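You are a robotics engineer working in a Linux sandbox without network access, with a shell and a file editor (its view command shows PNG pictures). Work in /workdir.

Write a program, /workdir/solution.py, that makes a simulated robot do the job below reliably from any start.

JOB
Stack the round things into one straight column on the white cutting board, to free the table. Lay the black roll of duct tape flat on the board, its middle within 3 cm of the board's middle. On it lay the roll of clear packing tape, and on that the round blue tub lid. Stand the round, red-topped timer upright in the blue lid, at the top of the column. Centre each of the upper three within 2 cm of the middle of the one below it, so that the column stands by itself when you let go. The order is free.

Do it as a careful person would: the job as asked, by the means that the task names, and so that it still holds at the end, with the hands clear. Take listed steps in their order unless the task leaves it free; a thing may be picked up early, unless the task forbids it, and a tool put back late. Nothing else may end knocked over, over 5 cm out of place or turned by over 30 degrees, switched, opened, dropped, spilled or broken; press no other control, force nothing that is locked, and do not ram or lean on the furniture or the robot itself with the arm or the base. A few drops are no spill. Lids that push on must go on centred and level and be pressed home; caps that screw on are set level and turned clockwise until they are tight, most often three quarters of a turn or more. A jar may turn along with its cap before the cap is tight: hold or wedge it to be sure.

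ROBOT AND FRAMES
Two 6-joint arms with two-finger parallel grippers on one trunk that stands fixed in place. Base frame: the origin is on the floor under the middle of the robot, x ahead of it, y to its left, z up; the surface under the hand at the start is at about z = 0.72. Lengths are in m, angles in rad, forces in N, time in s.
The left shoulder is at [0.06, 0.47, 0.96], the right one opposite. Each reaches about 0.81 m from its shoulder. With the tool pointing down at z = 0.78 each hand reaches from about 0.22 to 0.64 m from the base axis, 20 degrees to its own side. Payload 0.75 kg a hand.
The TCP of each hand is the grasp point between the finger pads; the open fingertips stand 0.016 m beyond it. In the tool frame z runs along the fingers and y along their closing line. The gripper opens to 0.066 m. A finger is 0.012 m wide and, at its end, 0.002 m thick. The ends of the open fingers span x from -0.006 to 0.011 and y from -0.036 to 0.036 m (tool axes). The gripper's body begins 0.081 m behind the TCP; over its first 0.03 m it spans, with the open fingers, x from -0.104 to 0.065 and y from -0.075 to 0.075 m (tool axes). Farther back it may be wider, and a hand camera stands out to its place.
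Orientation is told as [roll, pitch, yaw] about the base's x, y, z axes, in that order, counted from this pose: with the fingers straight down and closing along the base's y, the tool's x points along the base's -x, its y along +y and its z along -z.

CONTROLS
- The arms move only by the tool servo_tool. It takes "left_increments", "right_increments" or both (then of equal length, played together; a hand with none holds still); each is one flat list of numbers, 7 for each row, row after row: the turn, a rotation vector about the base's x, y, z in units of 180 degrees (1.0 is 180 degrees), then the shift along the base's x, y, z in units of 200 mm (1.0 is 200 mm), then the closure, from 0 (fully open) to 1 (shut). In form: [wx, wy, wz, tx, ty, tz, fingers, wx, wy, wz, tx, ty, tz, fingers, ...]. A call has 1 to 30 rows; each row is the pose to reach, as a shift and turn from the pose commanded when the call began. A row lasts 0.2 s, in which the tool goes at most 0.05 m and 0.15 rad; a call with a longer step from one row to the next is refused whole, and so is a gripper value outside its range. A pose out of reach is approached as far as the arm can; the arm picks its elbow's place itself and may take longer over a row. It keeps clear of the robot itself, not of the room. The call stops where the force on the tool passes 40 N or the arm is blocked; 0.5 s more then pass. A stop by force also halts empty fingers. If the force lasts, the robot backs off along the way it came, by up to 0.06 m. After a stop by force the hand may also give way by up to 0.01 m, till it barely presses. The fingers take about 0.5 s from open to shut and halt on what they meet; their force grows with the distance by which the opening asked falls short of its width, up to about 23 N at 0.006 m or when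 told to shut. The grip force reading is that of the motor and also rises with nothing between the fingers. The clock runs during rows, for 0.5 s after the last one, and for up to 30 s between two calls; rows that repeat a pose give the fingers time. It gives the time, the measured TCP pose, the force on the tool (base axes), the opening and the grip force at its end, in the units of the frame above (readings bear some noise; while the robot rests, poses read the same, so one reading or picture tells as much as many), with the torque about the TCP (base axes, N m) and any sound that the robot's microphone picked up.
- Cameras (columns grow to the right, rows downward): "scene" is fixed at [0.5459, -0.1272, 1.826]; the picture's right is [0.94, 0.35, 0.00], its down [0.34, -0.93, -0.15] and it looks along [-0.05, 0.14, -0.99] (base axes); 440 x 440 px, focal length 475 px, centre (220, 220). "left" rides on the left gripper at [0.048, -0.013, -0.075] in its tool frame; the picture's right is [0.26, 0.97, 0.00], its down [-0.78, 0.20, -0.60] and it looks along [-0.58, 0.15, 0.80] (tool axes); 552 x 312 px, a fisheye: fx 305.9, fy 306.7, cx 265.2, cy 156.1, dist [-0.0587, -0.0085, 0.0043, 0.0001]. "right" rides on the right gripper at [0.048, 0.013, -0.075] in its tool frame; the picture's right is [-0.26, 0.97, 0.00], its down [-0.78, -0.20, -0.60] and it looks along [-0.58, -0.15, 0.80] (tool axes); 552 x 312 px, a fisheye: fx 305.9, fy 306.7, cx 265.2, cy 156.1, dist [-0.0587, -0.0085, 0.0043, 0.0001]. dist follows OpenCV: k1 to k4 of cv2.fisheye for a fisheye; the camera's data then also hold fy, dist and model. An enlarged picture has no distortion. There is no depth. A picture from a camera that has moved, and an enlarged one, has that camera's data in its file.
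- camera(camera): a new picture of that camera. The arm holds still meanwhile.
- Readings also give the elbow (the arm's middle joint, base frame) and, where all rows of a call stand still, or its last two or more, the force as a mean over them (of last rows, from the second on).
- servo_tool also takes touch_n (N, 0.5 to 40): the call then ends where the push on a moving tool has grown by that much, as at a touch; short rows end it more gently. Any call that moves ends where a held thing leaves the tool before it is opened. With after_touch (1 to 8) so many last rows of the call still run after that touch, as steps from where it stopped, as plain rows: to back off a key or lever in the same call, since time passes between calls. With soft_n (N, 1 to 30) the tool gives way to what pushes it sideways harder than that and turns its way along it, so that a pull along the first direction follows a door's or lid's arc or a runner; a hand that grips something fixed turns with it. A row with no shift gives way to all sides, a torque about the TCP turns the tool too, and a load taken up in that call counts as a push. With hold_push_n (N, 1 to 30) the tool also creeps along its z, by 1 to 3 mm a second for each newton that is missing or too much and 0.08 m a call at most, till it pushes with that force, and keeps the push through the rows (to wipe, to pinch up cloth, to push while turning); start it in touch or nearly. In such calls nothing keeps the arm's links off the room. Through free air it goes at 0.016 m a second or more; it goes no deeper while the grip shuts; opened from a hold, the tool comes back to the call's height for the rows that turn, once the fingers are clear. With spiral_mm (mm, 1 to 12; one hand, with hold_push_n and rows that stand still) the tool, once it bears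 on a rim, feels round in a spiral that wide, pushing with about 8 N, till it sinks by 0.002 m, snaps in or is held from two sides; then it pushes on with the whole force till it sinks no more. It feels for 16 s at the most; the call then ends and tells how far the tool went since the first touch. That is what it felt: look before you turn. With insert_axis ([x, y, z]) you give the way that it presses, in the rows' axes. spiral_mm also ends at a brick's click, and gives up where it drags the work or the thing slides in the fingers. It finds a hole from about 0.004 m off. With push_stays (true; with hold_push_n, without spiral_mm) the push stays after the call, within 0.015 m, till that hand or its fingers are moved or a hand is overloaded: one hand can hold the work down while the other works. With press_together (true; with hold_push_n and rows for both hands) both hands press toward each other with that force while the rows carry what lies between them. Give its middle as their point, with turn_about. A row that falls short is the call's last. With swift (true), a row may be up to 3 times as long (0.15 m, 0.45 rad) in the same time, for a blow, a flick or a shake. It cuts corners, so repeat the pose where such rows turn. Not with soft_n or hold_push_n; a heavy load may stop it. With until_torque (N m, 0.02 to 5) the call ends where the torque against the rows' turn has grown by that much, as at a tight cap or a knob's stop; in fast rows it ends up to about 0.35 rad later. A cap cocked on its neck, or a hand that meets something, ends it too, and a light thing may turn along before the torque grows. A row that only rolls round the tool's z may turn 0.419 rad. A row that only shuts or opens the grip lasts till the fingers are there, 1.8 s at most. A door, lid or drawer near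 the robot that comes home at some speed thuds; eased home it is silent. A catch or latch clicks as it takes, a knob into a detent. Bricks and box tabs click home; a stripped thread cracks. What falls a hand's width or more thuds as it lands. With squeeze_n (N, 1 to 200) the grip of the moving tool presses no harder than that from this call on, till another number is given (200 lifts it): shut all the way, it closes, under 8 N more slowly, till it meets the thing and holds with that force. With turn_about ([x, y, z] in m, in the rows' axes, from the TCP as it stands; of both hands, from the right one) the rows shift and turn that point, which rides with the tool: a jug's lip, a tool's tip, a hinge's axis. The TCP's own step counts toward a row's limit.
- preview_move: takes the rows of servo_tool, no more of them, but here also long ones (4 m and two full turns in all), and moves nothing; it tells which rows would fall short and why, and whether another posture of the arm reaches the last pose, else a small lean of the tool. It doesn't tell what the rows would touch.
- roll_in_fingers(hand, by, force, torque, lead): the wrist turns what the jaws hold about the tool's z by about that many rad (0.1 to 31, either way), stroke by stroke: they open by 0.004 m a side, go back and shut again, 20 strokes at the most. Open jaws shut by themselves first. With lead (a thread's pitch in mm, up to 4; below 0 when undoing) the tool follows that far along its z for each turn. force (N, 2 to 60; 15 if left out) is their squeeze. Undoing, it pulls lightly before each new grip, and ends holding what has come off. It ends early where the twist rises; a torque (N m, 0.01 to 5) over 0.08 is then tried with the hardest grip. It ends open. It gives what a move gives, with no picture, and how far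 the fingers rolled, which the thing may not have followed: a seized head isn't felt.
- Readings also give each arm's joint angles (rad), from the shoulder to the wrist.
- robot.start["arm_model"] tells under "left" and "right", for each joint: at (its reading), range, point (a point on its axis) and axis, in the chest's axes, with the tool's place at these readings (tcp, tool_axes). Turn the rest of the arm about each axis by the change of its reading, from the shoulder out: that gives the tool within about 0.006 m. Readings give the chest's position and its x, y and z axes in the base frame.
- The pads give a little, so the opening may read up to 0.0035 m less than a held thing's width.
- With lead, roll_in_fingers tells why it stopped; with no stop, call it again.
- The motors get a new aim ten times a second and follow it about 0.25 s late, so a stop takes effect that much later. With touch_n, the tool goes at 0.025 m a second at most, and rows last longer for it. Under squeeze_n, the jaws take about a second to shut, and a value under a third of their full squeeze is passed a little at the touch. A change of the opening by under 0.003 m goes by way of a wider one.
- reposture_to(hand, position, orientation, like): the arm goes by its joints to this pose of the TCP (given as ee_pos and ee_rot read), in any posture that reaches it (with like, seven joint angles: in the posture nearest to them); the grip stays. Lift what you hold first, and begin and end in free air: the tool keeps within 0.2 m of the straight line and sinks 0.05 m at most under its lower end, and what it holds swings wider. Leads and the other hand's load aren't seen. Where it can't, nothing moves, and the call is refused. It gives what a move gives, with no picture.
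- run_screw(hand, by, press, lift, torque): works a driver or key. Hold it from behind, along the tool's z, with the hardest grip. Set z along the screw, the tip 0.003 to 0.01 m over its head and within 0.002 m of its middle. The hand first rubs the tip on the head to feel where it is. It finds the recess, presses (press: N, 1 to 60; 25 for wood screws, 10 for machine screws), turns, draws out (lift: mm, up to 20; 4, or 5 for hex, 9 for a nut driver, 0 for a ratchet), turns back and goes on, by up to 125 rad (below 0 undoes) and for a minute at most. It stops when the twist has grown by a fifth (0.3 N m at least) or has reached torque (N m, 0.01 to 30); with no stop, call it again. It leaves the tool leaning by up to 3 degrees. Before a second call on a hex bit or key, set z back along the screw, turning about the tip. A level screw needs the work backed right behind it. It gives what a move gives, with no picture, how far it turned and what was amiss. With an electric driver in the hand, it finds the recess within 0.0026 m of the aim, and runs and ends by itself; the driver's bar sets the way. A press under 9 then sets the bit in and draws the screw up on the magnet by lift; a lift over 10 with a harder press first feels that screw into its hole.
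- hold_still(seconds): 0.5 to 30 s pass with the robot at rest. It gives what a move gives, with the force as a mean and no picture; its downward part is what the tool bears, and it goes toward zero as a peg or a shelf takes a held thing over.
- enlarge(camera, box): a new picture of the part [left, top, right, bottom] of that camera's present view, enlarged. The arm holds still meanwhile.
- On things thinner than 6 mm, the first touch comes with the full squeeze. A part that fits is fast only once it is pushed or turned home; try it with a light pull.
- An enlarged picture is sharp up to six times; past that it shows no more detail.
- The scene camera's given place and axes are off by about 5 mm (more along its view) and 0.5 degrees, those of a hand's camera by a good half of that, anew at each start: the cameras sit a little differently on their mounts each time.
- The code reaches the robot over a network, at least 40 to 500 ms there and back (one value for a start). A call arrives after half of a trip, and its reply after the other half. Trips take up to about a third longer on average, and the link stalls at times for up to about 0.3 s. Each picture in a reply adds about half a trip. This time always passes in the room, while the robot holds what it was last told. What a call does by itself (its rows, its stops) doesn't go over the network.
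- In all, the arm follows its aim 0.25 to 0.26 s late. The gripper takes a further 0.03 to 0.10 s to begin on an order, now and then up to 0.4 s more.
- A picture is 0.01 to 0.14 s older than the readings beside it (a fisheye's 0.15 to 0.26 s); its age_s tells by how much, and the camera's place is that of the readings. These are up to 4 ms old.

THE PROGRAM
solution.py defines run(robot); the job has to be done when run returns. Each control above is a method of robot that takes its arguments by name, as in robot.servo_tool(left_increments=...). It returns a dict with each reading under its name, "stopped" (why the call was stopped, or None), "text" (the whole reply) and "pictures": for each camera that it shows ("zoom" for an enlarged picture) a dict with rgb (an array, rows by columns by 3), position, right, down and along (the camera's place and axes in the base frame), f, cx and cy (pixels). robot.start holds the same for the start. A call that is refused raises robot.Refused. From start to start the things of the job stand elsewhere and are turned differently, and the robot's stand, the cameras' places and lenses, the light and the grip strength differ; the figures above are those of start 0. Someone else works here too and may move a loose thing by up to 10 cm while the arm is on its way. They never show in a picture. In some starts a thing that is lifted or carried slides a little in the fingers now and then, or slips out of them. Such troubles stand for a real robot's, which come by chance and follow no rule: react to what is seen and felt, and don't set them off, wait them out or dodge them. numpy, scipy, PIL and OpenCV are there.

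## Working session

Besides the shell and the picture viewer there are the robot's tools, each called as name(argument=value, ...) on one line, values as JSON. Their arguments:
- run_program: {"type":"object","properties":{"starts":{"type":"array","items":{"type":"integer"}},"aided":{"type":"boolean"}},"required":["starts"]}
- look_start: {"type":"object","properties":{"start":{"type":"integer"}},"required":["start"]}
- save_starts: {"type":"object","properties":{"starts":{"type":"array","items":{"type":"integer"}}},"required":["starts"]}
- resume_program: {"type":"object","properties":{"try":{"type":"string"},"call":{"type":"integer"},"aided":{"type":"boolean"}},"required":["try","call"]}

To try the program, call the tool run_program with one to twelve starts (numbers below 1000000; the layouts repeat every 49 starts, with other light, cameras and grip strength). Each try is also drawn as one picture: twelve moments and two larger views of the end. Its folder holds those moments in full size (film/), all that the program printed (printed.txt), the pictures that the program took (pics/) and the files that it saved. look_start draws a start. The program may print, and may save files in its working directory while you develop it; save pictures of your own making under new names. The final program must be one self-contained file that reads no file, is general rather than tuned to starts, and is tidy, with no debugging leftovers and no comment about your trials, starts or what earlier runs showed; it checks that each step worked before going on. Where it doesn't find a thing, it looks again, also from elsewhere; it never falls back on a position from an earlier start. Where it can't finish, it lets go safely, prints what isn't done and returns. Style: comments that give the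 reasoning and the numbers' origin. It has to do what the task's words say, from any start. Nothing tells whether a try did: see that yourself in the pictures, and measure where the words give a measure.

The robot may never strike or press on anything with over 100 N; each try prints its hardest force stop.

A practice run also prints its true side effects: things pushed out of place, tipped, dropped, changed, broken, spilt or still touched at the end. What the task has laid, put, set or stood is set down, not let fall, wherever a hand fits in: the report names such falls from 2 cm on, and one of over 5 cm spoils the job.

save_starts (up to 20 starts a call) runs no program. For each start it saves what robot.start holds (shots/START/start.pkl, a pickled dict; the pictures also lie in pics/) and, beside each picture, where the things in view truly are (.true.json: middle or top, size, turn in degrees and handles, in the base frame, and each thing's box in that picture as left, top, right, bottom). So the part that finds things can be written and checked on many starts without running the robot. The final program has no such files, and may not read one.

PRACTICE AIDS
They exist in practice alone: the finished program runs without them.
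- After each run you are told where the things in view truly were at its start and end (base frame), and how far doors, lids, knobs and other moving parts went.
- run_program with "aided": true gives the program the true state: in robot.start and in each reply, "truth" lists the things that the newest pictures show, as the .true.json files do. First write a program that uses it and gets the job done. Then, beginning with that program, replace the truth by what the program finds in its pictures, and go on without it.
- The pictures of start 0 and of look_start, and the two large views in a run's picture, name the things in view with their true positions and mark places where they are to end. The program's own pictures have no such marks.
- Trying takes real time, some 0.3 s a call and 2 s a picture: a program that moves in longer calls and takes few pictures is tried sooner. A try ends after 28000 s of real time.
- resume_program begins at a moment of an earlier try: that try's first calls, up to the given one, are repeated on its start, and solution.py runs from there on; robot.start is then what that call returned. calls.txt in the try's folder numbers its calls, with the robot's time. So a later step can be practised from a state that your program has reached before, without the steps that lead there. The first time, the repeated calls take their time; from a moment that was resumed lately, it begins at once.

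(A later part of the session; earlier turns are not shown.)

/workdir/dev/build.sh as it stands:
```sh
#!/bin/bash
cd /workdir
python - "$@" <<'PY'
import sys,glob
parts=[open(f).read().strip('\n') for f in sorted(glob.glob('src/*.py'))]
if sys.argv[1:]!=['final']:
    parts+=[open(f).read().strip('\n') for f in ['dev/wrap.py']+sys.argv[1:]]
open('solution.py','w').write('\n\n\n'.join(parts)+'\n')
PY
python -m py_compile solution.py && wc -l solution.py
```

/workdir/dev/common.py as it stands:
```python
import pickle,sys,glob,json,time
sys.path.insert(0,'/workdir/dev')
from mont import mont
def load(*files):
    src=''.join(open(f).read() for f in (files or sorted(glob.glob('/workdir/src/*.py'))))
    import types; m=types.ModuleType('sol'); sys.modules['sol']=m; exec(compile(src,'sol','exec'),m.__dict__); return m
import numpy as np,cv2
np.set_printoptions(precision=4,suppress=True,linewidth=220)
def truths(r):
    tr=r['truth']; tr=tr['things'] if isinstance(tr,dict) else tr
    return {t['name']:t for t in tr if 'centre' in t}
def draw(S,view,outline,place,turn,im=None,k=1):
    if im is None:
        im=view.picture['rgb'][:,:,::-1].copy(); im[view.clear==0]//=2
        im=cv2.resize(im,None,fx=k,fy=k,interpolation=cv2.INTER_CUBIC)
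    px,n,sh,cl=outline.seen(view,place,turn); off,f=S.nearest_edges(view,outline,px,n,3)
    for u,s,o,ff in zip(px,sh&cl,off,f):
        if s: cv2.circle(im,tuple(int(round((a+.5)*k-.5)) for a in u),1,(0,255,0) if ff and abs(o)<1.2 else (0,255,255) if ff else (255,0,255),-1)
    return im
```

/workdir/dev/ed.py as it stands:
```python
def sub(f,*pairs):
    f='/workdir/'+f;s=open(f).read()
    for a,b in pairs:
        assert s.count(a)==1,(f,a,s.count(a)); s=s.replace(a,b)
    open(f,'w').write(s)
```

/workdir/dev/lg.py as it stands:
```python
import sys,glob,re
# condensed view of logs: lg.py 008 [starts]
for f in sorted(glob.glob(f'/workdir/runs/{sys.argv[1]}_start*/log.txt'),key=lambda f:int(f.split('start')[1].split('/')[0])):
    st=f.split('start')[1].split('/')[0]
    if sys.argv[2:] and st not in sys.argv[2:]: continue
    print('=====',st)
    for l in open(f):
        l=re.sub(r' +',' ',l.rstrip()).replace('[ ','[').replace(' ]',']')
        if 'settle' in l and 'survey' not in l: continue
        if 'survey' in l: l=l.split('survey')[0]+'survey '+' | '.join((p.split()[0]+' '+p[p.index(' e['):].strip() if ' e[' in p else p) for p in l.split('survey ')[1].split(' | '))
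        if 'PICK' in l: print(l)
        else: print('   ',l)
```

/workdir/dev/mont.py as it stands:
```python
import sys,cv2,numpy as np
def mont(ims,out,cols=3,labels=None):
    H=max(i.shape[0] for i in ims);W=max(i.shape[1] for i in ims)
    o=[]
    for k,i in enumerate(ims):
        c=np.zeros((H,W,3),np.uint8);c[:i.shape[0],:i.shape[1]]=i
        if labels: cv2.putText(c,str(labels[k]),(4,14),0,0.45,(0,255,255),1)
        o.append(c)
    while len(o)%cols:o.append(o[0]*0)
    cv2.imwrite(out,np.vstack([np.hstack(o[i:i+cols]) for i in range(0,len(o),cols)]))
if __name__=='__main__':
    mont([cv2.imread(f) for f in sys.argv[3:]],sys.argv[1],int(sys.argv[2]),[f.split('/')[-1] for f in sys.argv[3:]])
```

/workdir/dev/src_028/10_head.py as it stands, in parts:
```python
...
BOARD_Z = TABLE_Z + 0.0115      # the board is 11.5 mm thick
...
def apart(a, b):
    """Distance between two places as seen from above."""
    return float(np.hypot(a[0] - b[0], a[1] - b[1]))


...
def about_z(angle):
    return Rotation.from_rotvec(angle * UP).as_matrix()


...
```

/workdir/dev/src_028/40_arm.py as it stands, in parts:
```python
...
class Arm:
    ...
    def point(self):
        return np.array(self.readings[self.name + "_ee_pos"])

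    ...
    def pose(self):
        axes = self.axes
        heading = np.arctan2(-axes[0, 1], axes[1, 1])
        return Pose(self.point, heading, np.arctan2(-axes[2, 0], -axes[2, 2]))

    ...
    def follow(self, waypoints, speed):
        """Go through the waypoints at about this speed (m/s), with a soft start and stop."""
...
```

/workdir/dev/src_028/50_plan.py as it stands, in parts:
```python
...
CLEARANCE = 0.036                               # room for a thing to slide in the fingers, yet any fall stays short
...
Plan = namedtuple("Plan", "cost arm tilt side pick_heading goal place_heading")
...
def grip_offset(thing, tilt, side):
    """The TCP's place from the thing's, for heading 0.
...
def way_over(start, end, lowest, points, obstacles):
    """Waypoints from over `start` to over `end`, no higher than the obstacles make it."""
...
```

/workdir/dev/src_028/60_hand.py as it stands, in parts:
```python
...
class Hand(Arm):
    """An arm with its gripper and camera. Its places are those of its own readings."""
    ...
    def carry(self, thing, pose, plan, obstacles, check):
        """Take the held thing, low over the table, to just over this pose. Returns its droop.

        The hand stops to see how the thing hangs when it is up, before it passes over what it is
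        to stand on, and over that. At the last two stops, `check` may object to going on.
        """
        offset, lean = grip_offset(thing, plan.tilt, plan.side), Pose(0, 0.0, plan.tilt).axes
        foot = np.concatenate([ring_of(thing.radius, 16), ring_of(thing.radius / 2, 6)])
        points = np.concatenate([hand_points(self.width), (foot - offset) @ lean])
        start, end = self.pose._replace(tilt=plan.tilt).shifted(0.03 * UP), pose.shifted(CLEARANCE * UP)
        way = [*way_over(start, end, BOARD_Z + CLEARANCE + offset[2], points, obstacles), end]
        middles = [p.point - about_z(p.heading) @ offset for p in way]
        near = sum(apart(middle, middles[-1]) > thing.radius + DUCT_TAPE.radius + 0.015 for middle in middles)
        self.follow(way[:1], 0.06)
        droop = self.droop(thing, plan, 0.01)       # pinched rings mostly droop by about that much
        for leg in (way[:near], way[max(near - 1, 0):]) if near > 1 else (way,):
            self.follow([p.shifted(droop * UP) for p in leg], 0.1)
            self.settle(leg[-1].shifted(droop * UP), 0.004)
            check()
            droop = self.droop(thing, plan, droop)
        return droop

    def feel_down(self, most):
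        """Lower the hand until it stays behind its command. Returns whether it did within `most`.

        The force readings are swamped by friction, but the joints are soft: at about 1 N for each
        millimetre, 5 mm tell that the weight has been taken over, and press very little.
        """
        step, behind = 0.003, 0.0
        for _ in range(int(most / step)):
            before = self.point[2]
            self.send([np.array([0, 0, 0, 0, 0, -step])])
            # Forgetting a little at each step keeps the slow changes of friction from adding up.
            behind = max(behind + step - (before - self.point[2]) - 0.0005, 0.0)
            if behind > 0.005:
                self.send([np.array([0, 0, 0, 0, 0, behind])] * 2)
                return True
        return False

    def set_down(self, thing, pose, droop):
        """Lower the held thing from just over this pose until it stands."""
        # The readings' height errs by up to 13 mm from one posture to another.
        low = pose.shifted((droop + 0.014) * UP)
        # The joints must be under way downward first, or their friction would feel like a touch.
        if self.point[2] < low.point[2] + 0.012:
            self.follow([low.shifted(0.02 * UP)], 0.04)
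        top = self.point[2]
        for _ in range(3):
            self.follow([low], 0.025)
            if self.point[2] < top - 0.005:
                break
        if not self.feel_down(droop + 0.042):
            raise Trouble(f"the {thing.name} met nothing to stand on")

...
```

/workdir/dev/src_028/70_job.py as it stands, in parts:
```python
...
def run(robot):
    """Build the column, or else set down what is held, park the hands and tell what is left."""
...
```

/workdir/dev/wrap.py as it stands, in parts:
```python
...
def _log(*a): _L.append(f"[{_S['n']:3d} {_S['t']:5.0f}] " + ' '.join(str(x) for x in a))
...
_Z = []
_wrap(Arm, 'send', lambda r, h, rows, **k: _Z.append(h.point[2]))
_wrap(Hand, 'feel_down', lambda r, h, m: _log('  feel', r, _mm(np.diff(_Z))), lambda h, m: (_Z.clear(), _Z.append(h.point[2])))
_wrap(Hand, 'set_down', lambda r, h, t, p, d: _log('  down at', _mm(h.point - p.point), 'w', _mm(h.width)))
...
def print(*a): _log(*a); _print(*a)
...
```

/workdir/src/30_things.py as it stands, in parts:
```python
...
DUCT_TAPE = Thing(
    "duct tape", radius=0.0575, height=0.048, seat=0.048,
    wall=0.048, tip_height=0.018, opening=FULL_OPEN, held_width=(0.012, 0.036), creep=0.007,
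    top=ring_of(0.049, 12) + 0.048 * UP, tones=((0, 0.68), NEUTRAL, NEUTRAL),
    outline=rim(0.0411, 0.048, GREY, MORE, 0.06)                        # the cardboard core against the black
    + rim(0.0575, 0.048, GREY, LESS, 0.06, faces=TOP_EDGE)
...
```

```bash
cd /workdir/dev && python - <<'E'
from ed import sub
sub('src/60_hand.py',
("""        The hand stops to see how the thing hangs when it is up, before it passes over what it is
        to stand on, and over that. At the last two stops, `check` may object to going on.
""","""        The hand stops to see how the thing hangs: just off the ground, before it climbs to what it
        is to stand on, and over that. At the last two stops, `check` may object to going on.
"""),
("""        way = [*way_over(start, end, BOARD_Z + CLEARANCE + offset[2], points, obstacles), end]
        middles = [p.point - about_z(p.heading) @ offset for p in way]
        near = sum(apart(middle, middles[-1]) > thing.radius + DUCT_TAPE.radius + 0.015 for middle in middles)
        self.follow(way[:1], 0.06)
        droop = self.droop(thing, plan, 0.01)       # pinched rings mostly droop by about that much
        for leg in (way[:near], way[max(near - 1, 0):]) if near > 1 else (way,):
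""","""        way = [start, *way_over(start, end, BOARD_Z + CLEARANCE + offset[2], points, obstacles), end]
        places = [p.point - about_z(p.heading) @ offset for p in way]
        stop = max((i for i, place in enumerate(places) if place[2] < BOARD_Z + CLEARANCE + 0.005
                    and apart(place, places[-1]) > thing.radius + DUCT_TAPE.radius + 0.015), default=0)
        self.follow([start], 0.06)
        droop = self.droop(thing, plan, 0.01)       # pinched rings mostly droop by about that much
        for leg in (way[:stop + 1], way[stop:]) if stop > 1 else (way,):
"""))
E
cat /tmp/bash_jobs.1000/ddb9faa00f39/stdout | tail -3
```

```text
height err old 0.00147171366273687 -0.00977859164024708 0.014772996410885031 new 0.002348927465794764 -0.008384101356827767 0.014438566659428997
xy change [0.0002 0.0002] lean old 0.025782305825559168 new 0.03957284886449138
201 Counter({0: 200, -2: 1})
```

```bash
cd /workdir && dev/build.sh
```

```text
1316 solution.py
```

run_program(starts=[343043,22,790,1100,49028,41], aided=true)

```text
start 343043: the program ran to its end; ended at 287 s after 165 calls; force stops 0; side effects: kitchen timer was let fall 3 cm into its place; picture: runs/031_start343043/film.png
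truly, at the start (base frame, m): duct tape middle [0.651, 0.284, 0.744], turned 2.0 degrees; cutting board top [0.529, -0.001, 0.731], turned -88.0 degrees; packing tape roll middle [0.411, 0.3, 0.744], turned 77.0 degrees; tub lid middle [0.633, -0.359, 0.729], turned 138.0 degrees; kitchen timer middle [0.471, -0.307, 0.737], turned 104.0 degrees; loose tape end middle [0.358, 0.252, 0.744], turned to 0.0 degrees (shut -12.0, open 100.0); steel ruler middle [0.506, 0.206, 0.721], turned -180.0 degrees; cutting board middle [0.529, -0.001, 0.726], turned -88.0 degrees; timer dial middle [0.471, -0.307, 0.768], turned to 0.0 degrees (shut 0.0, open 355.0)
truly, at the end (base frame, m): duct tape middle [0.525, -0.006, 0.755], turned -47.0 degrees; cutting board top [0.529, -0.001, 0.731], turned -88.0 degrees; packing tape roll middle [0.524, -0.004, 0.803], turned 138.0 degrees; tub lid middle [0.526, 0.001, 0.836], turned -176.0 degrees; kitchen timer middle [0.527, 0.005, 0.849], turned 74.0 degrees; tape machine lever middle [0.468, -0.695, 0.833], turned to -0.0 degrees (shut 0.0, open 65.0); tape machine cover middle [0.413, -0.605, 0.799], turned to -0.0 degrees (shut 0.0, open 105.0); glue gun switch middle [0.461, -0.828, 0.83], slid to 0.0 (shut 0.0, open 0.007); glue stick in the gun middle [0.433, -0.877, 0.825], slid to 0.0 (shut 0.0, open 0.055); hot glue gun middle [0.478, -0.8, 0.774], turned 60.0 degrees; tape machine middle [0.458, -0.605, 0.76], turned -90.0 degrees; glue gun trigger middle [0.472, -0.81, 0.763], turned to -0.0 degrees (shut 0.0, open 20.0); pencil middle [0.48, -0.465, 0.724], turned 7.0 degrees; hot glue gun plug middle [0.46, -1.078, 0.86], turned 180.0 degrees; hot glue gun cord middle [0.457, -1.0, 0.744]
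truly, parts that move: loose tape end turns from -12 (shut) to 100 (open) degrees: 0 at the start, -1.5 to 0 on the way, -1.4 at the end; timer dial turns from 0 (shut) to 355 (open) degrees: 0 at the start, 0 to 0 on the way, 0 at the end; tape machine lever turns from 0 (shut) to 65 (open) degrees: -0 at the start, -0 to -0 on the way, -0 at the end; tape machine cover turns from 0 (shut) to 105 (open) degrees: -0 at the start, -0 to -0 on the way, -0 at the end; glue gun switch slides from 0 (shut) to 7 (open) mm: 0 at the start, 0 to 0 on the way, 0 at the end; glue stick in the gun slides from 0 (shut) to 55 (open) mm: 0 at the start, 0 to 0 on the way, 0 at the end; glue gun trigger turns from 0 (shut) to 20 (open) degrees: -0 at the start, -0 to -0 on the way, -0 at the end; bend of the front tape strip turns from 0 (shut) to 100 (open) degrees: -0.2 at the start, -0.2 to -0.2 on the way, -0.2 at the end
Looking again after this: the left hand's camera does not show the duct tape where it was.
The column stands.

start 22: the program ran to its end; ended at 301 s after 169 calls; force stops 0; side effects: none; picture: runs/031_start22/film.png
truly, at the start (base frame, m): duct tape middle [0.651, 0.365, 0.744], turned 91.0 degrees; cutting board top [0.571, 0.02, 0.731], turned 92.0 degrees; packing tape roll middle [0.475, 0.295, 0.744], turned -9.0 degrees; tub lid middle [0.614, -0.326, 0.729], turned -3.0 degrees; kitchen timer middle [0.362, -0.243, 0.737], turned -175.0 degrees; timer dial middle [0.362, -0.243, 0.768], turned to 0.0 degrees (shut 0.0, open 355.0); cutting board middle [0.571, 0.02, 0.726], turned 92.0 degrees; pencil middle [0.43, -0.415, 0.724], turned 7.0 degrees; steel ruler middle [0.506, 0.208, 0.721], turned -180.0 degrees
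truly, at the end (base frame, m): duct tape middle [0.575, 0.01, 0.755], turned 98.0 degrees; cutting board top [0.571, 0.02, 0.731], turned 92.0 degrees; packing tape roll middle [0.569, 0.005, 0.803], turned -49.0 degrees; tub lid middle [0.566, 0.004, 0.836], turned -30.0 degrees; kitchen timer middle [0.57, 0.009, 0.849], turned 132.0 degrees; tape machine lever middle [0.418, -0.645, 0.833], turned to -0.0 degrees (shut 0.0, open 65.0); glue gun switch middle [0.411, -0.778, 0.83], slid to 0.0 (shut 0.0, open 0.007); glue stick in the gun middle [0.383, -0.827, 0.825], slid to 0.0 (shut 0.0, open 0.055); tape machine cover middle [0.363, -0.555, 0.799], turned to -0.0 degrees (shut 0.0, open 105.0); hot glue gun middle [0.428, -0.75, 0.774], turned 60.0 degrees; glue gun trigger middle [0.422, -0.76, 0.763], turned to -0.0 degrees (shut 0.0, open 20.0); tape machine middle [0.408, -0.555, 0.76], turned -90.0 degrees; hot glue gun plug middle [0.41, -1.028, 0.86], turned 180.0 degrees; hot glue gun cord middle [0.407, -0.95, 0.744]; five-cornered cardboard offcut middle [0.505, -0.866, 0.722], turned -78.0 degrees; pencil middle [0.43, -0.415, 0.724], turned 7.0 degrees
truly, parts that move: timer dial turns from 0 (shut) to 355 (open) degrees: 0 at the start, 0 to 0 on the way, 0 at the end; tape machine lever turns from 0 (shut) to 65 (open) degrees: -0 at the start, -0 to -0 on the way, -0 at the end; glue gun switch slides from 0 (shut) to 7 (open) mm: 0 at the start, 0 to 0 on the way, 0 at the end; glue stick in the gun slides from 0 (shut) to 55 (open) mm: 0 at the start, 0 to 0 on the way, 0 at the end; tape machine cover turns from 0 (shut) to 105 (open) degrees: -0 at the start, -0 to -0 on the way, -0 at the end; glue gun trigger turns from 0 (shut) to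 20 (open) degrees: -0 at the start, -0 to -0 on the way, -0 at the end; end of the front tape strip turns from 0 (shut) to 150 (open) degrees: -0.1 at the start, -0.1 to -0.1 on the way, -0.1 at the end; loose tape end turns from -12 (shut) to 100 (open) degrees: 0 at the start, -1.4 to 9.3 on the way, 8.6 at the end
Looking again after this: stopped in row 1 (left hand): the held thing left the tool; the commanded pose is now the measured one.
The column stands.

start 790: the program ran to its end; ended at 306 s after 159 calls; force stops 0; side effects: none; picture: runs/031_start790/film.png
truly, at the start (base frame, m): duct tape middle [0.596, 0.325, 0.744], turned 106.0 degrees; cutting board top [0.549, -0.001, 0.731], turned -85.0 degrees; packing tape roll middle [0.428, 0.37, 0.744], turned 68.0 degrees; tub lid middle [0.678, -0.274, 0.729], turned 98.0 degrees; kitchen timer middle [0.469, -0.231, 0.737], turned 73.0 degrees; loose tape end middle [0.368, 0.331, 0.744], turned to 0.0 degrees (shut -12.0, open 100.0); steel ruler middle [0.501, 0.208, 0.721], turned -179.0 degrees; timer dial middle [0.469, -0.231, 0.768], turned to 0.0 degrees (shut 0.0, open 355.0); cutting board middle [0.549, -0.001, 0.726], turned -85.0 degrees
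truly, at the end (base frame, m): duct tape middle [0.544, -0.012, 0.755], turned 120.0 degrees; cutting board top [0.549, -0.001, 0.731], turned -85.0 degrees; packing tape roll middle [0.544, -0.008, 0.803], turned -41.0 degrees; tub lid middle [0.545, -0.005, 0.836], turned 97.0 degrees; kitchen timer middle [0.549, -0.002, 0.849], turned 139.0 degrees; tape machine lever middle [0.418, -0.645, 0.833], turned to -0.0 degrees (shut 0.0, open 65.0); glue gun switch middle [0.412, -0.778, 0.83], slid to 0.0 (shut 0.0, open 0.007); glue stick in the gun middle [0.383, -0.827, 0.825], slid to 0.0 (shut 0.0, open 0.055); tape machine cover middle [0.363, -0.555, 0.799], turned to -0.0 degrees (shut 0.0, open 105.0); hot glue gun middle [0.428, -0.75, 0.774], turned 60.0 degrees; glue gun trigger middle [0.422, -0.76, 0.763], turned to -0.0 degrees (shut 0.0, open 20.0); tape machine middle [0.408, -0.555, 0.76], turned -90.0 degrees; hot glue gun plug middle [0.41, -1.028, 0.86], turned -180.0 degrees; hot glue gun cord middle [0.407, -0.95, 0.744]; five-cornered cardboard offcut middle [0.505, -0.866, 0.722], turned -78.0 degrees; pencil middle [0.43, -0.415, 0.724], turned 7.0 degrees
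truly, parts that move: loose tape end turns from -12 (shut) to 100 (open) degrees: 0 at the start, -0.9 to 1.8 on the way, 1.6 at the end; timer dial turns from 0 (shut) to 355 (open) degrees: 0 at the start, 0 to 0 on the way, 0 at the end; glue stick in the gun slides from 0 (shut) to 55 (open) mm: 0 at the start, 0 to 0 on the way, 0 at the end; tape machine cover turns from 0 (shut) to 105 (open) degrees: -0 at the start, -0 to -0 on the way, -0 at the end; end of the front tape strip turns from 0 (shut) to 150 (open) degrees: -0.1 at the start, -0.1 to -0.1 on the way, -0.1 at the end; bend of the front tape strip turns from 0 (shut) to 100 (open) degrees: -0.2 at the start, -0.2 to -0.2 on the way, -0.2 at the end; end of the middle tape strip turns from 0 (shut) to 150 (open) degrees: -24 at the start, -24 to -24 on the way, -24 at the end; tape machine lever turns from 0 (shut) to 65 (open) degrees: -0 at the start, -0 to -0 on the way, -0 at the end
Looking again after this: the packing tape has been moved.
The column stands.

start 1100: the program ran to its end; ended at 280 s after 176 calls; force stops 0; side effects: none; picture: runs/031_start1100/film.png
truly, at the start (base frame, m): duct tape middle [0.651, 0.365, 0.744], turned 91.0 degrees; cutting board top [0.571, 0.02, 0.731], turned 92.0 degrees; packing tape roll middle [0.475, 0.295, 0.744], turned -9.0 degrees; tub lid middle [0.614, -0.326, 0.729], turned -3.0 degrees; kitchen timer middle [0.362, -0.243, 0.737], turned -175.0 degrees; timer dial middle [0.362, -0.243, 0.768], turned to 0.0 degrees (shut 0.0, open 355.0); loose tape end middle [0.424, 0.345, 0.744], turned to 0.0 degrees (shut -12.0, open 100.0); steel ruler middle [0.506, 0.208, 0.721], turned -180.0 degrees; cutting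 board middle [0.571, 0.02, 0.726], turned 92.0 degrees; pencil middle [0.43, -0.415, 0.724], turned 7.0 degrees
truly, at the end (base frame, m): duct tape middle [0.569, 0.016, 0.755], turned 75.0 degrees; packing tape roll middle [0.57, 0.016, 0.803], turned 50.0 degrees; tub lid middle [0.564, 0.013, 0.836], turned -30.0 degrees; kitchen timer middle [0.567, 0.018, 0.849], turned 132.0 degrees; tape machine lever middle [0.418, -0.645, 0.833], turned to -0.0 degrees (shut 0.0, open 65.0); glue gun switch middle [0.411, -0.778, 0.83], slid to 0.0 (shut 0.0, open 0.007); glue stick in the gun middle [0.383, -0.827, 0.825], slid to 0.0 (shut 0.0, open 0.055); tape machine cover middle [0.363, -0.555, 0.799], turned to -0.0 degrees (shut 0.0, open 105.0); hot glue gun middle [0.428, -0.75, 0.774], turned 60.0 degrees; glue gun trigger middle [0.422, -0.76, 0.763], turned to -0.0 degrees (shut 0.0, open 20.0); tape machine middle [0.408, -0.555, 0.76], turned -90.0 degrees; hot glue gun plug middle [0.41, -1.028, 0.86], turned 180.0 degrees; hot glue gun cord middle [0.407, -0.95, 0.744]; five-cornered cardboard offcut middle [0.505, -0.866, 0.722], turned -78.0 degrees; pencil middle [0.43, -0.415, 0.724], turned 7.0 degrees; cardboard patch middle [0.6, -0.712, 0.722], turned -5.0 degrees
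truly, parts that move: timer dial turns from 0 (shut) to 355 (open) degrees: 0 at the start, 0 to 0 on the way, 0 at the end; loose tape end turns from -12 (shut) to 100 (open) degrees: 0 at the start, -1 to 0 on the way, -0.9 at the end; tape machine lever turns from 0 (shut) to 65 (open) degrees: -0 at the start, -0 to -0 on the way, -0 at the end; glue gun switch slides from 0 (shut) to 7 (open) mm: 0 at the start, 0 to 0 on the way, 0 at the end; glue stick in the gun slides from 0 (shut) to 55 (open) mm: 0 at the start, 0 to 0 on the way, 0 at the end; tape machine cover turns from 0 (shut) to 105 (open) degrees: -0 at the start, -0 to -0 on the way, -0 at the end; glue gun trigger turns from 0 (shut) to 20 (open) degrees: -0 at the start, -0 to -0 on the way, -0 at the end; end of the front tape strip turns from 0 (shut) to 150 (open) degrees: -0.1 at the start, -0.1 to -0.1 on the way, -0.1 at the end
Looking again after this: the left hand's camera does not show the duct tape where it was.
The column stands.

start 49028: the program ran to its end; ended at 412 s after 232 calls; force stops 0; side effects: none; picture: runs/031_start49028/film.png
truly, at the start (base frame, m): duct tape middle [0.535, 0.399, 0.744], turned 174.0 degrees; cutting board top [0.556, -0.013, 0.731], turned -87.0 degrees; packing tape roll middle [0.375, 0.384, 0.744], turned 44.0 degrees; tub lid middle [0.624, -0.305, 0.729], turned -34.0 degrees; kitchen timer middle [0.382, -0.31, 0.737], turned 169.0 degrees; loose tape end middle [0.305, 0.373, 0.744], turned to 0.0 degrees (shut -12.0, open 100.0); steel ruler middle [0.481, 0.208, 0.721], turned -180.0 degrees; cutting board middle [0.556, -0.013, 0.726], turned -87.0 degrees; timer dial middle [0.382, -0.31, 0.768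], turned to 0.0 degrees (shut 0.0, open 355.0)
truly, at the end (base frame, m): duct tape middle [0.562, -0.024, 0.755], turned 66.0 degrees; packing tape roll middle [0.57, -0.019, 0.803], turned -54.0 degrees; tub lid middle [0.572, -0.016, 0.836], turned 23.0 degrees; kitchen timer middle [0.564, -0.011, 0.849], turned 125.0 degrees; tape machine lever middle [0.468, -0.645, 0.833], turned to -0.0 degrees (shut 0.0, open 65.0); glue gun switch middle [0.461, -0.778, 0.83], slid to 0.0 (shut 0.0, open 0.007); glue stick in the gun middle [0.433, -0.827, 0.825], slid to 0.0 (shut 0.0, open 0.055); tape machine cover middle [0.413, -0.555, 0.799], turned to -0.0 degrees (shut 0.0, open 105.0); hot glue gun middle [0.478, -0.75, 0.774], turned 60.0 degrees; glue gun trigger middle [0.472, -0.76, 0.763], turned to -0.0 degrees (shut 0.0, open 20.0); tape machine middle [0.458, -0.555, 0.76], turned -90.0 degrees; hot glue gun plug middle [0.46, -1.028, 0.86], turned 180.0 degrees; hot glue gun cord middle [0.457, -0.95, 0.744]; five-cornered cardboard offcut middle [0.555, -0.866, 0.722], turned -78.0 degrees; pencil middle [0.48, -0.415, 0.724], turned 7.0 degrees
truly, parts that move: loose tape end turns from -12 (shut) to 100 (open) degrees: 0 at the start, -1.1 to 2.8 on the way, -1 at the end; timer dial turns from 0 (shut) to 355 (open) degrees: 0 at the start, 0 to 0 on the way, 0 at the end; tape machine lever turns from 0 (shut) to 65 (open) degrees: -0 at the start, -0 to -0 on the way, -0 at the end; glue gun switch slides from 0 (shut) to 7 (open) mm: 0 at the start, 0 to 0 on the way, 0 at the end; glue stick in the gun slides from 0 (shut) to 55 (open) mm: 0 at the start, 0 to 0 on the way, 0 at the end; tape machine cover turns from 0 (shut) to 105 (open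) degrees: -0 at the start, -0 to -0 on the way, -0 at the end; glue gun trigger turns from 0 (shut) to 20 (open) degrees: -0 at the start, -0 to -0 on the way, -0 at the end; bend of the front tape strip turns from 0 (shut) to 100 (open) degrees: -0.2 at the start, -0.2 to -0.2 on the way, -0.2 at the end
Looking again after this: the left hand's camera does not show the duct tape where it was.
The column stands.

start 41: the program ran to its end; ended at 242 s after 158 calls; force stops 0; side effects: none; picture: runs/031_start41/film.png
truly, at the start (base frame, m): duct tape middle [0.675, 0.317, 0.744], turned 86.0 degrees; cutting board top [0.512, -0.011, 0.731], turned 90.0 degrees; packing tape roll middle [0.387, 0.387, 0.744], turned 36.0 degrees; tub lid middle [0.677, -0.357, 0.729], turned 41.0 degrees; kitchen timer middle [0.502, -0.348, 0.737], turned 49.0 degrees; cutting board middle [0.512, -0.011, 0.726], turned 90.0 degrees; steel ruler middle [0.456, 0.195, 0.721], turned -180.0 degrees; timer dial middle [0.502, -0.348, 0.768], turned to 0.0 degrees (shut 0.0, open 355.0); loose tape end middle [0.316, 0.386, 0.744], turned to 0.0 degrees (shut -12.0, open 100.0)
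truly, at the end (base frame, m): duct tape middle [0.517, -0.014, 0.755], turned 67.0 degrees; cutting board top [0.512, -0.011, 0.731], turned 90.0 degrees; packing tape roll middle [0.51, -0.013, 0.803], turned -90.0 degrees; tub lid middle [0.505, -0.012, 0.836], turned 96.0 degrees; kitchen timer middle [0.507, -0.013, 0.849], turned 37.0 degrees; tape machine lever middle [0.418, -0.695, 0.833], turned to -0.0 degrees (shut 0.0, open 65.0); tape machine cover middle [0.363, -0.605, 0.799], turned to -0.0 degrees (shut 0.0, open 105.0); glue gun switch middle [0.411, -0.828, 0.83], slid to 0.0 (shut 0.0, open 0.007); glue stick in the gun middle [0.383, -0.877, 0.825], slid to 0.0 (shut 0.0, open 0.055); hot glue gun middle [0.428, -0.8, 0.774], turned 60.0 degrees; tape machine middle [0.408, -0.605, 0.76], turned -90.0 degrees; glue gun trigger middle [0.422, -0.81, 0.763], turned to -0.0 degrees (shut 0.0, open 20.0); pencil middle [0.43, -0.465, 0.724], turned 7.0 degrees; hot glue gun plug middle [0.41, -1.078, 0.86], turned 180.0 degrees; hot glue gun cord middle [0.407, -1.0, 0.744]; five-cornered cardboard offcut middle [0.505, -0.916, 0.722], turned -78.0 degrees
truly, parts that move: timer dial turns from 0 (shut) to 355 (open) degrees: 0 at the start, 0 to 0 on the way, 0 at the end; loose tape end turns from -12 (shut) to 100 (open) degrees: 0 at the start, 0 to 3.3 on the way, 3.1 at the end; tape machine lever turns from 0 (shut) to 65 (open) degrees: -0 at the start, -0 to -0 on the way, -0 at the end; tape machine cover turns from 0 (shut) to 105 (open) degrees: -0 at the start, -0 to -0 on the way, -0 at the end; glue gun trigger turns from 0 (shut) to 20 (open) degrees: -0 at the start, -0 to -0 on the way, -0 at the end; bend of the front tape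 strip turns from 0 (shut) to 100 (open) degrees: -0.2 at the start, -0.2 to -0.2 on the way, -0.2 at the end; end of the front tape strip turns from 0 (shut) to 150 (open) degrees: -0.1 at the start, -0.1 to -0.1 on the way, -0.1 at the end; end of the middle tape strip turns from 0 (shut) to 150 (open) degrees: -24 at the start, -24 to -24 on the way, -24 at the end
The column stands.
```

```bash
cd /workdir/dev && python holds.py 031; python lg.py 031 343043 | tail -32 | cut -c1-260
```

```text
 22 duct l t0.60 g36 | 0(36,1) 7(36,16) 6(37,16) | down 15 off12
 22 pack l t0.67 g38 | 10k(37,2) ! STOP stopped in row 1 (left hand): the held thing left the tool; the  ! stopped in row 1 (left hand): the held thing left the tool; the comma off163
 22 pack l t0.67 g33 | 3(31,4) 14(37,15) | down 16 off7
 22 tub r t0.75 g19 | 7(18,1) 6(18,1) 7(24,3) | down -1 off5
 22 time r t0.75 g28 | 0(27,1) 0k(28,1) 0k(30,3) | down -2 off6
 41 duct l t0.53 g39 | 11(39,1) 11(39,1) 14(39,7) | down 7 off8
 41 pack l t0.53 g39 | 3(39,3) 3(38,1) 2(35,4) | down 2 off7
 41 tub r t0.38 g25 | 10(26,3) 10(26,2) 9(27,2) | down -1 off6
 41 time r t0.45 g34 | 3(33,0) 1(31,1) 3(32,2) | down -1 off3
790 duct l t0.53 g36 | 5(39,6) 6(39,9) 7(38,10) | down 12 off11
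790 pack l t0.60 ! the packing tape has been moved. off432
790 pack l t0.60 g34 | 1(32,3) 0(32,4) 1(35,6) | down 5 off4
790 tub r t0.60 g26 | 8(28,3) 7(28,3) 9(30,3) | down 0 off1
790 time r t0.60 g33 | 1(33,1) 2(34,0) 1(35,1) | down 1 off5
1100 duct l t0.60 ! the left hand's camera does not show the duct tape where it was. off381
1100 duct l t0.60 g33 | 0(33,0) 0k(33,1) 0k(34,2) | down 1 off2
1100 pack l t0.67 g36 | 10k(35,3) 10k(36,2) 10k(33,4) | down 2 off2
1100 tub r t0.75 g19 | 8(18,1) 9(21,1) 6(24,3) | down -1 off7
1100 time r t0.75 g31 | 8(30,1) 10(30,1) 11(34,3) | down 2 off5
49028 duct l t0.60 ! the left hand's camera does not show the duct tape where it was. off345
49028 duct l t0.60 g38 | 2(38,1) 4(43,4) 4(40,7) | down 10 off15
49028 pack l t0.15 g37 | 3(38,1) 3(38,2) 3(37,3) | down -0 off198
49028 pack r t0.60 g36 | 0(34,3) 18(47,8) 25(51,11) | down 22 off10
49028 tub r t0.53 g32 | 6(34,4) 8(36,5) 9(35,7) | down 3 off15
49028 tub r t0.67 g30 | 5(33,3) 6(33,2) | down 6 off2
49028 time r t0.67 g28 | 0(27,1) 13(30,3) 12(38,5) | down 6 off9
343043 duct l t0.53 ! the left hand's camera does not show the duct tape where it was. off381
343043 duct l t0.75 g41 | 10(44,4) 11(43,4) 10(43,6) | down 11 off4
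343043 pack l t0.53 g30 | 10k(30,3) 4(36,3) 3(39,3) | down 4 off3
343043 tub r t0.45 g26 | 8(26,2) 7(26,1) 7(24,1) | down -2 off5
343043 time r t0.60 g31 | 12(31,1) 2(31,2) 18(32,3) | down 30 off6
    [56 102] survey duct e[-7.6 -4.9 0.5] l1/0 off4 | pack e[-5.1 -3.6 0.] l0/0 off327 | tub e[-9.2 -8.7 0.] l0/0 off699 | time e[-10.3 -6.6 0.] l2/0 off172 | board [529. -1.]
[56 102] PICK packing tape left cost 0.48 tilt 0.53 side 1 h -1.31->-0.44 [405.9 296.4 720.] -> [517.4 -10.9 779.5] want [8.9 45. 35.9]
    [58 112] sight d [-1.9 6. -2.6] e [-6.8 -1.4 -2.6]
    [62 118] sight d [3.6 1.5 -1.2] e [-3.2 0.1 -3.7]
    [65 125] gripped w 16.7 tcp-true [0.6 42. 30.5] F 22.8
    [67 127] droop 10.0 (kept) w 16.8 tcp-true [1.6 42.6 30.] tilt 3
    [71 133] droop 4.1 w 16.5 tcp-true [6.3 40.1 36.5] tilt 3
    [74 138] droop 2.6 w 16.0 tcp-true [2.9 34.9 39.3] tilt 3
    [83 150] feel True [-2.7 -3. -3.1 -3.1 -0.3 -0.3 -0.2 -0.1]
    [83 150] down at [1.4 -3. 4.2] w 15.7
    [92 164] survey duct e[-7.6 -4.9 0.5] l1/0 off4 | pack e[-6.9 -3.5 0.5] l1/0 off3 | tub e[-9.2 -8.6 0.] l1/0 off376 | time e[-10.3 -6.6 0.] l2/0 off172 | board [529. -1.]
[92 164] PICK tub lid right cost 0.22 tilt 0.45 side -1 h -0.35->0.52 [623.8 -367.6 720.] -> [517.1 -7.5 827.5] want [-0.3 -54. 25.9]
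    [94 172] sight d [10.3 17.1 -0.5] e [3.5 2.9 -0.5]
    [96 175] sight d [-2.7 -1.4 -0.9] e [0.8 1.5 -1.5]
    [103 187] gripped w 1.7 tcp-true [-1.4 -49.4 25.6] F 22.9
    [105 189] droop 7.6 w 1.7 tcp-true [-1.2 -49.9 25.7] tilt 2
    [109 194] droop 6.8 w 1.7 tcp-true [-1.3 -51.1 25.7] tilt 1
    [112 201] droop 6.8 w 1.7 tcp-true [-1.6 -52.2 24.2] tilt 1
    [125 217] feel True [-4.3 -1.2 -3. -2.9 -2.9 -2.8 -2.3 -3.8 -0.4 -0.2 0. 0.]
    [125 217] down at [0.8 2.8 -2.4] w 1.7
    [133 231] survey duct e[-7.6 -4.9 0.5] l1/0 off4 | pack e[-6.9 -3.5 0.5] l1/0 off3 | tub e[-6.1 -4.1 -0.5] l2/0 off5 | time e[-10.3 -6.6 0.] l2/0 off316 | board [529. -1.]
[133 231] PICK timer right cost 0.50 tilt 0.60 side 0 h 1.31->0.79 [460.7 -313.6 720.] -> [518.9 -3.1 831.5] want [0. 0. 33.7]
    [135 239] sight d [-1. 1.8 -4.6] e [-1.5 4.9 -4.6]
    [137 242] sight d [-1.6 0.8 2.5] e [-3.1 5.7 -2.1]
    [142 251] gripped w 60.8 tcp-true [5. 4.2 31.3] F 23.2
    [144 253] droop 12.4 w 60.8 tcp-true [4.5 3.5 31.1] tilt 1
    [148 258] droop 1.7 w 61.0 tcp-true [3.2 3.5 31.1] tilt 2
    [151 264] droop 18.3 w 61.0 tcp-true [3. 0.4 32.1] tilt 3
    [158 274] feel True [-0.5 0. -2.1 0.2 -1.2]
    [158 274] down at [0.2 -0.2 30.2] w 61.0
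    [165 286] survey duct e[-7.6 -4.9 0.5] l1/0 off4 | pack e[-6.9 -3.5 0.5] l1/0 off3 | tub e[-6.8 -4. 0.5] l2/0 off5 | time e[-6.3 -2.4 -0.5] l2/0 off6 | board [529. -1.]
    [165 286] The column stands.
```

```bash
cd /workdir && sed -n '/PICK timer/,$p' runs/031_start343043/log.txt | cut -c1-200; sed -n '146,162p' runs/031_start343043/calls.txt | tr '\n' ';'; cd dev; python - <<'E'
from common import *
start,P=pickle.load(open('/workdir/runs/031_start343043/pics.pkl','rb'))
ims=[];lab=[]
for n,k,held,r in P:
    if n in (144,147,148,150,151):
        c=list(r['pictures'])[0]; im=r['pictures'][c]['rgb'][:,:,::-1]
        if c=='zoom': im=cv2.resize(im,(312,312))
        ims.append(im); lab.append(f'{n} {c}'); print(n,r.keys())
mont(ims,'a.png',3,lab)
E
grep -h "feel" /workdir/runs/0{12,13,14,23,25,31}_*/log.txt | sed 's/.*feel \(True\|False\) *\[ *//' | awk '{s=$1+$2; if (s>-3.5) print}' | wc -l;  grep -h "feel" /workdir/runs/0{12,13,14,23,25,31}_*/log.txt | wc -l; grep "feel" /workdir/runs/0{12,13,14,23,25,31}_*/log.txt | sed 's/.*runs.\(.*\).log.txt.*feel \(True\|False\) *\[ */\1 /' | awk '{s=$2+$3; if (s>-3.5) print}'
```

```text
[133   231] PICK timer right cost 0.50 tilt 0.60 side 0 h 1.31->0.79 [ 460.7 -313.6  720. ] -> [518.9  -3.1 831.5] want [ 0.   0.  33.7]
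[134   239]     settle [-0.5  0.7 -0.4] -> [-0.5  0.7 -0.4]
[135   239]   sight d [-1.   1.8 -4.6] e [-1.5  4.9 -4.6]
[136   242]     settle [ 0.9 -0.5 -1.7] -> [ 0.9 -0.5 -1.7]
[137   242]   sight d [-1.6  0.8  2.5] e [-3.1  5.7 -2.1]
[139   245]     settle [ 2.5 -1.3 -4.2] -> [0.9 0.  0.4]
[141   249]     settle [ 2.2 -0.4  2.2] -> [1.1 0.2 0.4]
[142   251] gripped w 60.8 tcp-true [ 5.   4.2 31.3] F 23.2
[144   253]   droop 12.4  w 60.8 tcp-true [ 4.5  3.5 31.1] tilt 1
[146   258]     settle [1.9 1.3 3.5] -> [0.9 2.1 1.1]
[148   258]   droop 1.7  w 61.0 tcp-true [ 3.2  3.5 31.1] tilt 2
[149   264]     settle [1.9 0.9 0.2] -> [1.9 0.9 0.2]
[151   264]   droop 18.3  w 61.0 tcp-true [ 3.   0.4 32.1] tilt 3
[158   274]   feel True [-0.5  0.  -2.1  0.2 -1.2]
[158   274]   down at [ 0.2 -0.2 30.2] w 61.0
[162   286]     settle [ 0.4  1.5 10.4] -> [ 2.2 -1.6  4.8]
[165   286] survey duct [517.4 -10.9 731.5] e[-7.6 -4.9  0.5] l1/0 off4 | pack [517.1  -7.5 779.5] e[-6.9 -3.5  0.5] l1/0 off3 | tub  [519.2  -3.  827.5] e[-6.8 -4.   0.5] l2/0 off5 | time [520.7   2.
[165   286] The column stands.
146 258.3 s servo_tool;147 258.5 s enlarge;148 259.3 s camera;149 263.6 s servo_tool;150 263.9 s enlarge;151 264.7 s camera;152 266.9 s servo_tool;153 268.8 s servo_tool;154 269.7 s servo_tool;155 270.7 s servo_tool;156 271.6 s servo_tool;157 272.5 s servo_tool;158 273.7 s servo_tool;159 275.4 s servo_tool;160 278.6 s servo_tool;161 284.7 s servo_tool;162 285.8 s servo_tool;144 dict_keys(['stopped', 'taken', 'truth', 'pictures'])
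147 dict_keys(['stopped', '4.36 times; it has an f, cx and cy of its own', 'truth', 'pictures'])
148 dict_keys(['stopped', 'taken', 'truth', 'pictures'])
150 dict_keys(['stopped', '4.36 times; it has an f, cx and cy of its own', 'truth', 'pictures'])
151 dict_keys(['stopped', 'taken', 'truth', 'pictures'])
12
285
012_start20 -0.9 -2.4 -3.1 -0.8 -0.3 -0.3]
012_start24 -2.4 -0.1 -4.1 -3.3 -1.6  0.  -0.7 -0.2]
013_start30 -1.3 -2.  -1.3 -1.8 -1.7 -2.2 -2.4 -3.  -1.6  0.1]
013_start34 -1.5 -1.8 -1.1 -3.8 -1.9  0.   0.   0.1]
014_start840 -1.3 -1.8 -2.9 -3.5 -3.9 -0.6  0.   0.   0.1]
014_start890 -1.7  0.6 -3.5 -6.6  0.  -0.7  0.1  0.1]
023_start490018 -0.4 -2.  -2.9 -2.7 -3.  -3.5 -3.5 -2.7 -4.2 -2.5 -3.9 -1.1 -1.1 -1.1 -1.6 -0.3]
023_start490033 -0.6 -2.5 -3.2 -2.5 -3.2 -1.5 -0.1 -0.6  0. ]
023_start49028 -1.6 -0.1 -2.8 -3.8 -0.7 -0.6 -0.5]
023_start9827 -0.4 -1.2 -2.8 -1.9 -0.9 -0.5]
025_start1262 -0.3 -1.6 -2.5 -2.6 -1.8 -2.  -1.6 -0.7]
031_start343043 -0.5  0.  -2.1  0.2 -1.2]
```

View /workdir/dev/a.png

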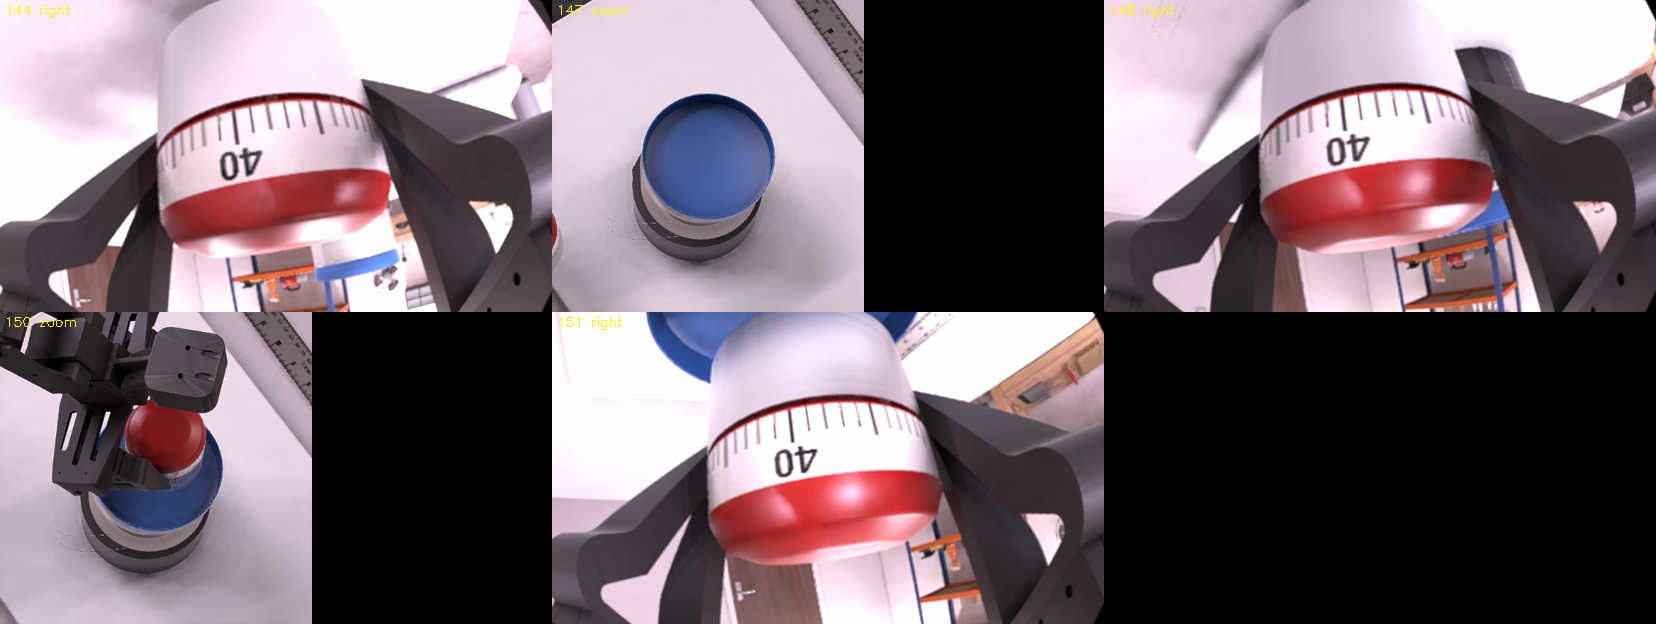

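```bash
cd /workdir/dev && cat > timheld.py <<'E'
import os
from common import *
from multiprocessing import Pool
O=load(*sorted(glob.glob('/workdir/dev/src_028/*.py'))); S=load()
class R: pass
def one(run):
    try: start,P=pickle.load(open(run+'/pics.pkl','rb'))
    except Exception: return []
    T={}; out=[]; rb=R(); rb.start=start; rd=dict(start); H=None
    for n,k,held,r in P:
        if r.get('truth'): T.update(truths(r))
        if not held or held[1]!='timer' or 'kitchen timer' not in T: continue
        H=H or {(M,c):M.Hand(rb,c,rd,[]) for M in (O,S) for c in ('left','right')}
        c=held[0]; rb.camera=lambda camera: r; p=r['pictures'][c]; h=H[S,c]
        ax=np.array([p[k] for k in ("right","down","along")]).T@h.camera_axes
        rd[c+'_ee_pos']=p['position']-ax@h.camera_place; rd[c+'_ee_rot']=S.Rotation.from_matrix(ax@S.TOOL_DOWN).as_euler('xyz'); rd[c+'_width']=held[4]
        tr=T['kitchen timer']; foot=np.array(tr['centre'])-[0,0,tr['size'][2]/2]
        true=h.point[2]-foot[2]-S.grip_offset(S.TIMER,held[2],0)[2]
        row=[]
        for M in (O,S):
            H[M,c].opening=0.0
            try: row.append(H[M,c].droop(M.TIMER,M.Plan(0,None,held[2],0,0,0,0),np.nan))
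            except M.Trouble: row.append(np.nan)
        out.append((run.split('/')[-1],n,round(held[2],2),*np.round(np.array([true,*row])*1000),tr.get('tilt')))
    return out
if __name__=='__main__':
    runs=[r for a in ('013','014','023','025','031') for r in sorted(glob.glob(f'/workdir/runs/{a}_*'))]
    with Pool(2) as p: res=sum(p.map(one,runs),[])
    pickle.dump(res,open('/tmp/timheld.pkl','wb'))
    a=np.array([r[2:6] for r in res],float)
    for lo,hi in ((0,.35),(.35,.5),(.5,1.1)):
        b=a[(a[:,0]>=lo)&(a[:,0]<hi)]; t=np.maximum(b[:,1],0)
        for i,nm in ((2,'old'),(3,'new')):
            e=b[:,i]-t; print(lo,hi,len(b),nm,'none',np.isnan(e).sum(),'err mean %.1f min %.0f max %.0f'%(np.nanmean(e),np.nanmin(e),np.nanmax(e)),'>8:',(e>8).sum())
    print([tuple(map(str,r)) for r in res if r[3]>9])
E
python timheld.py
```

```text
0 0.35 72 old none 0 err mean 1.4 min -3 max 8 >8: 0
0 0.35 72 new none 0 err mean 1.0 min -3 max 6 >8: 0
0.35 0.5 39 old none 1 err mean 1.0 min -1 max 3 >8: 0
0.35 0.5 39 new none 1 err mean 1.0 min -2 max 3 >8: 0
0.5 1.1 33 old none 2 err mean 3.2 min -5 max 18 >8: 8
0.5 1.1 33 new none 0 err mean 2.2 min -5 max 17 >8: 6
[('013_start29', '213', '0.6', '11.0', '11.0', '10.0', '5'), ('013_start29', '217', '0.6', '11.0', '11.0', '10.0', '5'), ('023_start490003', '191', '0.38', '35.0', '37.0', '37.0', '0'), ('023_start490003', '194', '0.38', '35.0', '37.0', '38.0', '1'), ('023_start490003', '197', '0.38', '35.0', '38.0', '38.0', '1')]
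```

```bash
cd /workdir/dev && python - <<'E'
from ed import sub
sub('src/60_hand.py',
('''    def feel_down(self, most):
''','''    def feel_down(self, most, safe_z=0.0):
'''),
("""        millimetre, 5 mm tell that the weight has been taken over, and press very little.
""","""        millimetre, 5 mm tell that the weight has been taken over, and press very little. Friction
        alone may feign up to 8 mm, so over `safe_z`, where a mistake would mean a fall, it takes 12.
"""),
("            if behind > 0.005:\n","            if behind > (0.005 if self.point[2] < safe_z else 0.012):\n"),
("        if not self.feel_down(droop + 0.042):\n","        if not self.feel_down(droop + 0.042, pose.point[2] + 0.015):\n"))
sub('dev/wrap.py',("lambda r, h, m: _log('  feel'","lambda r, h, *m: _log('  feel'"),("lambda h, m: (_Z.clear()","lambda h, *m: (_Z.clear()"))
E
cd .. && dev/build.sh
```

```text
1317 solution.py
```

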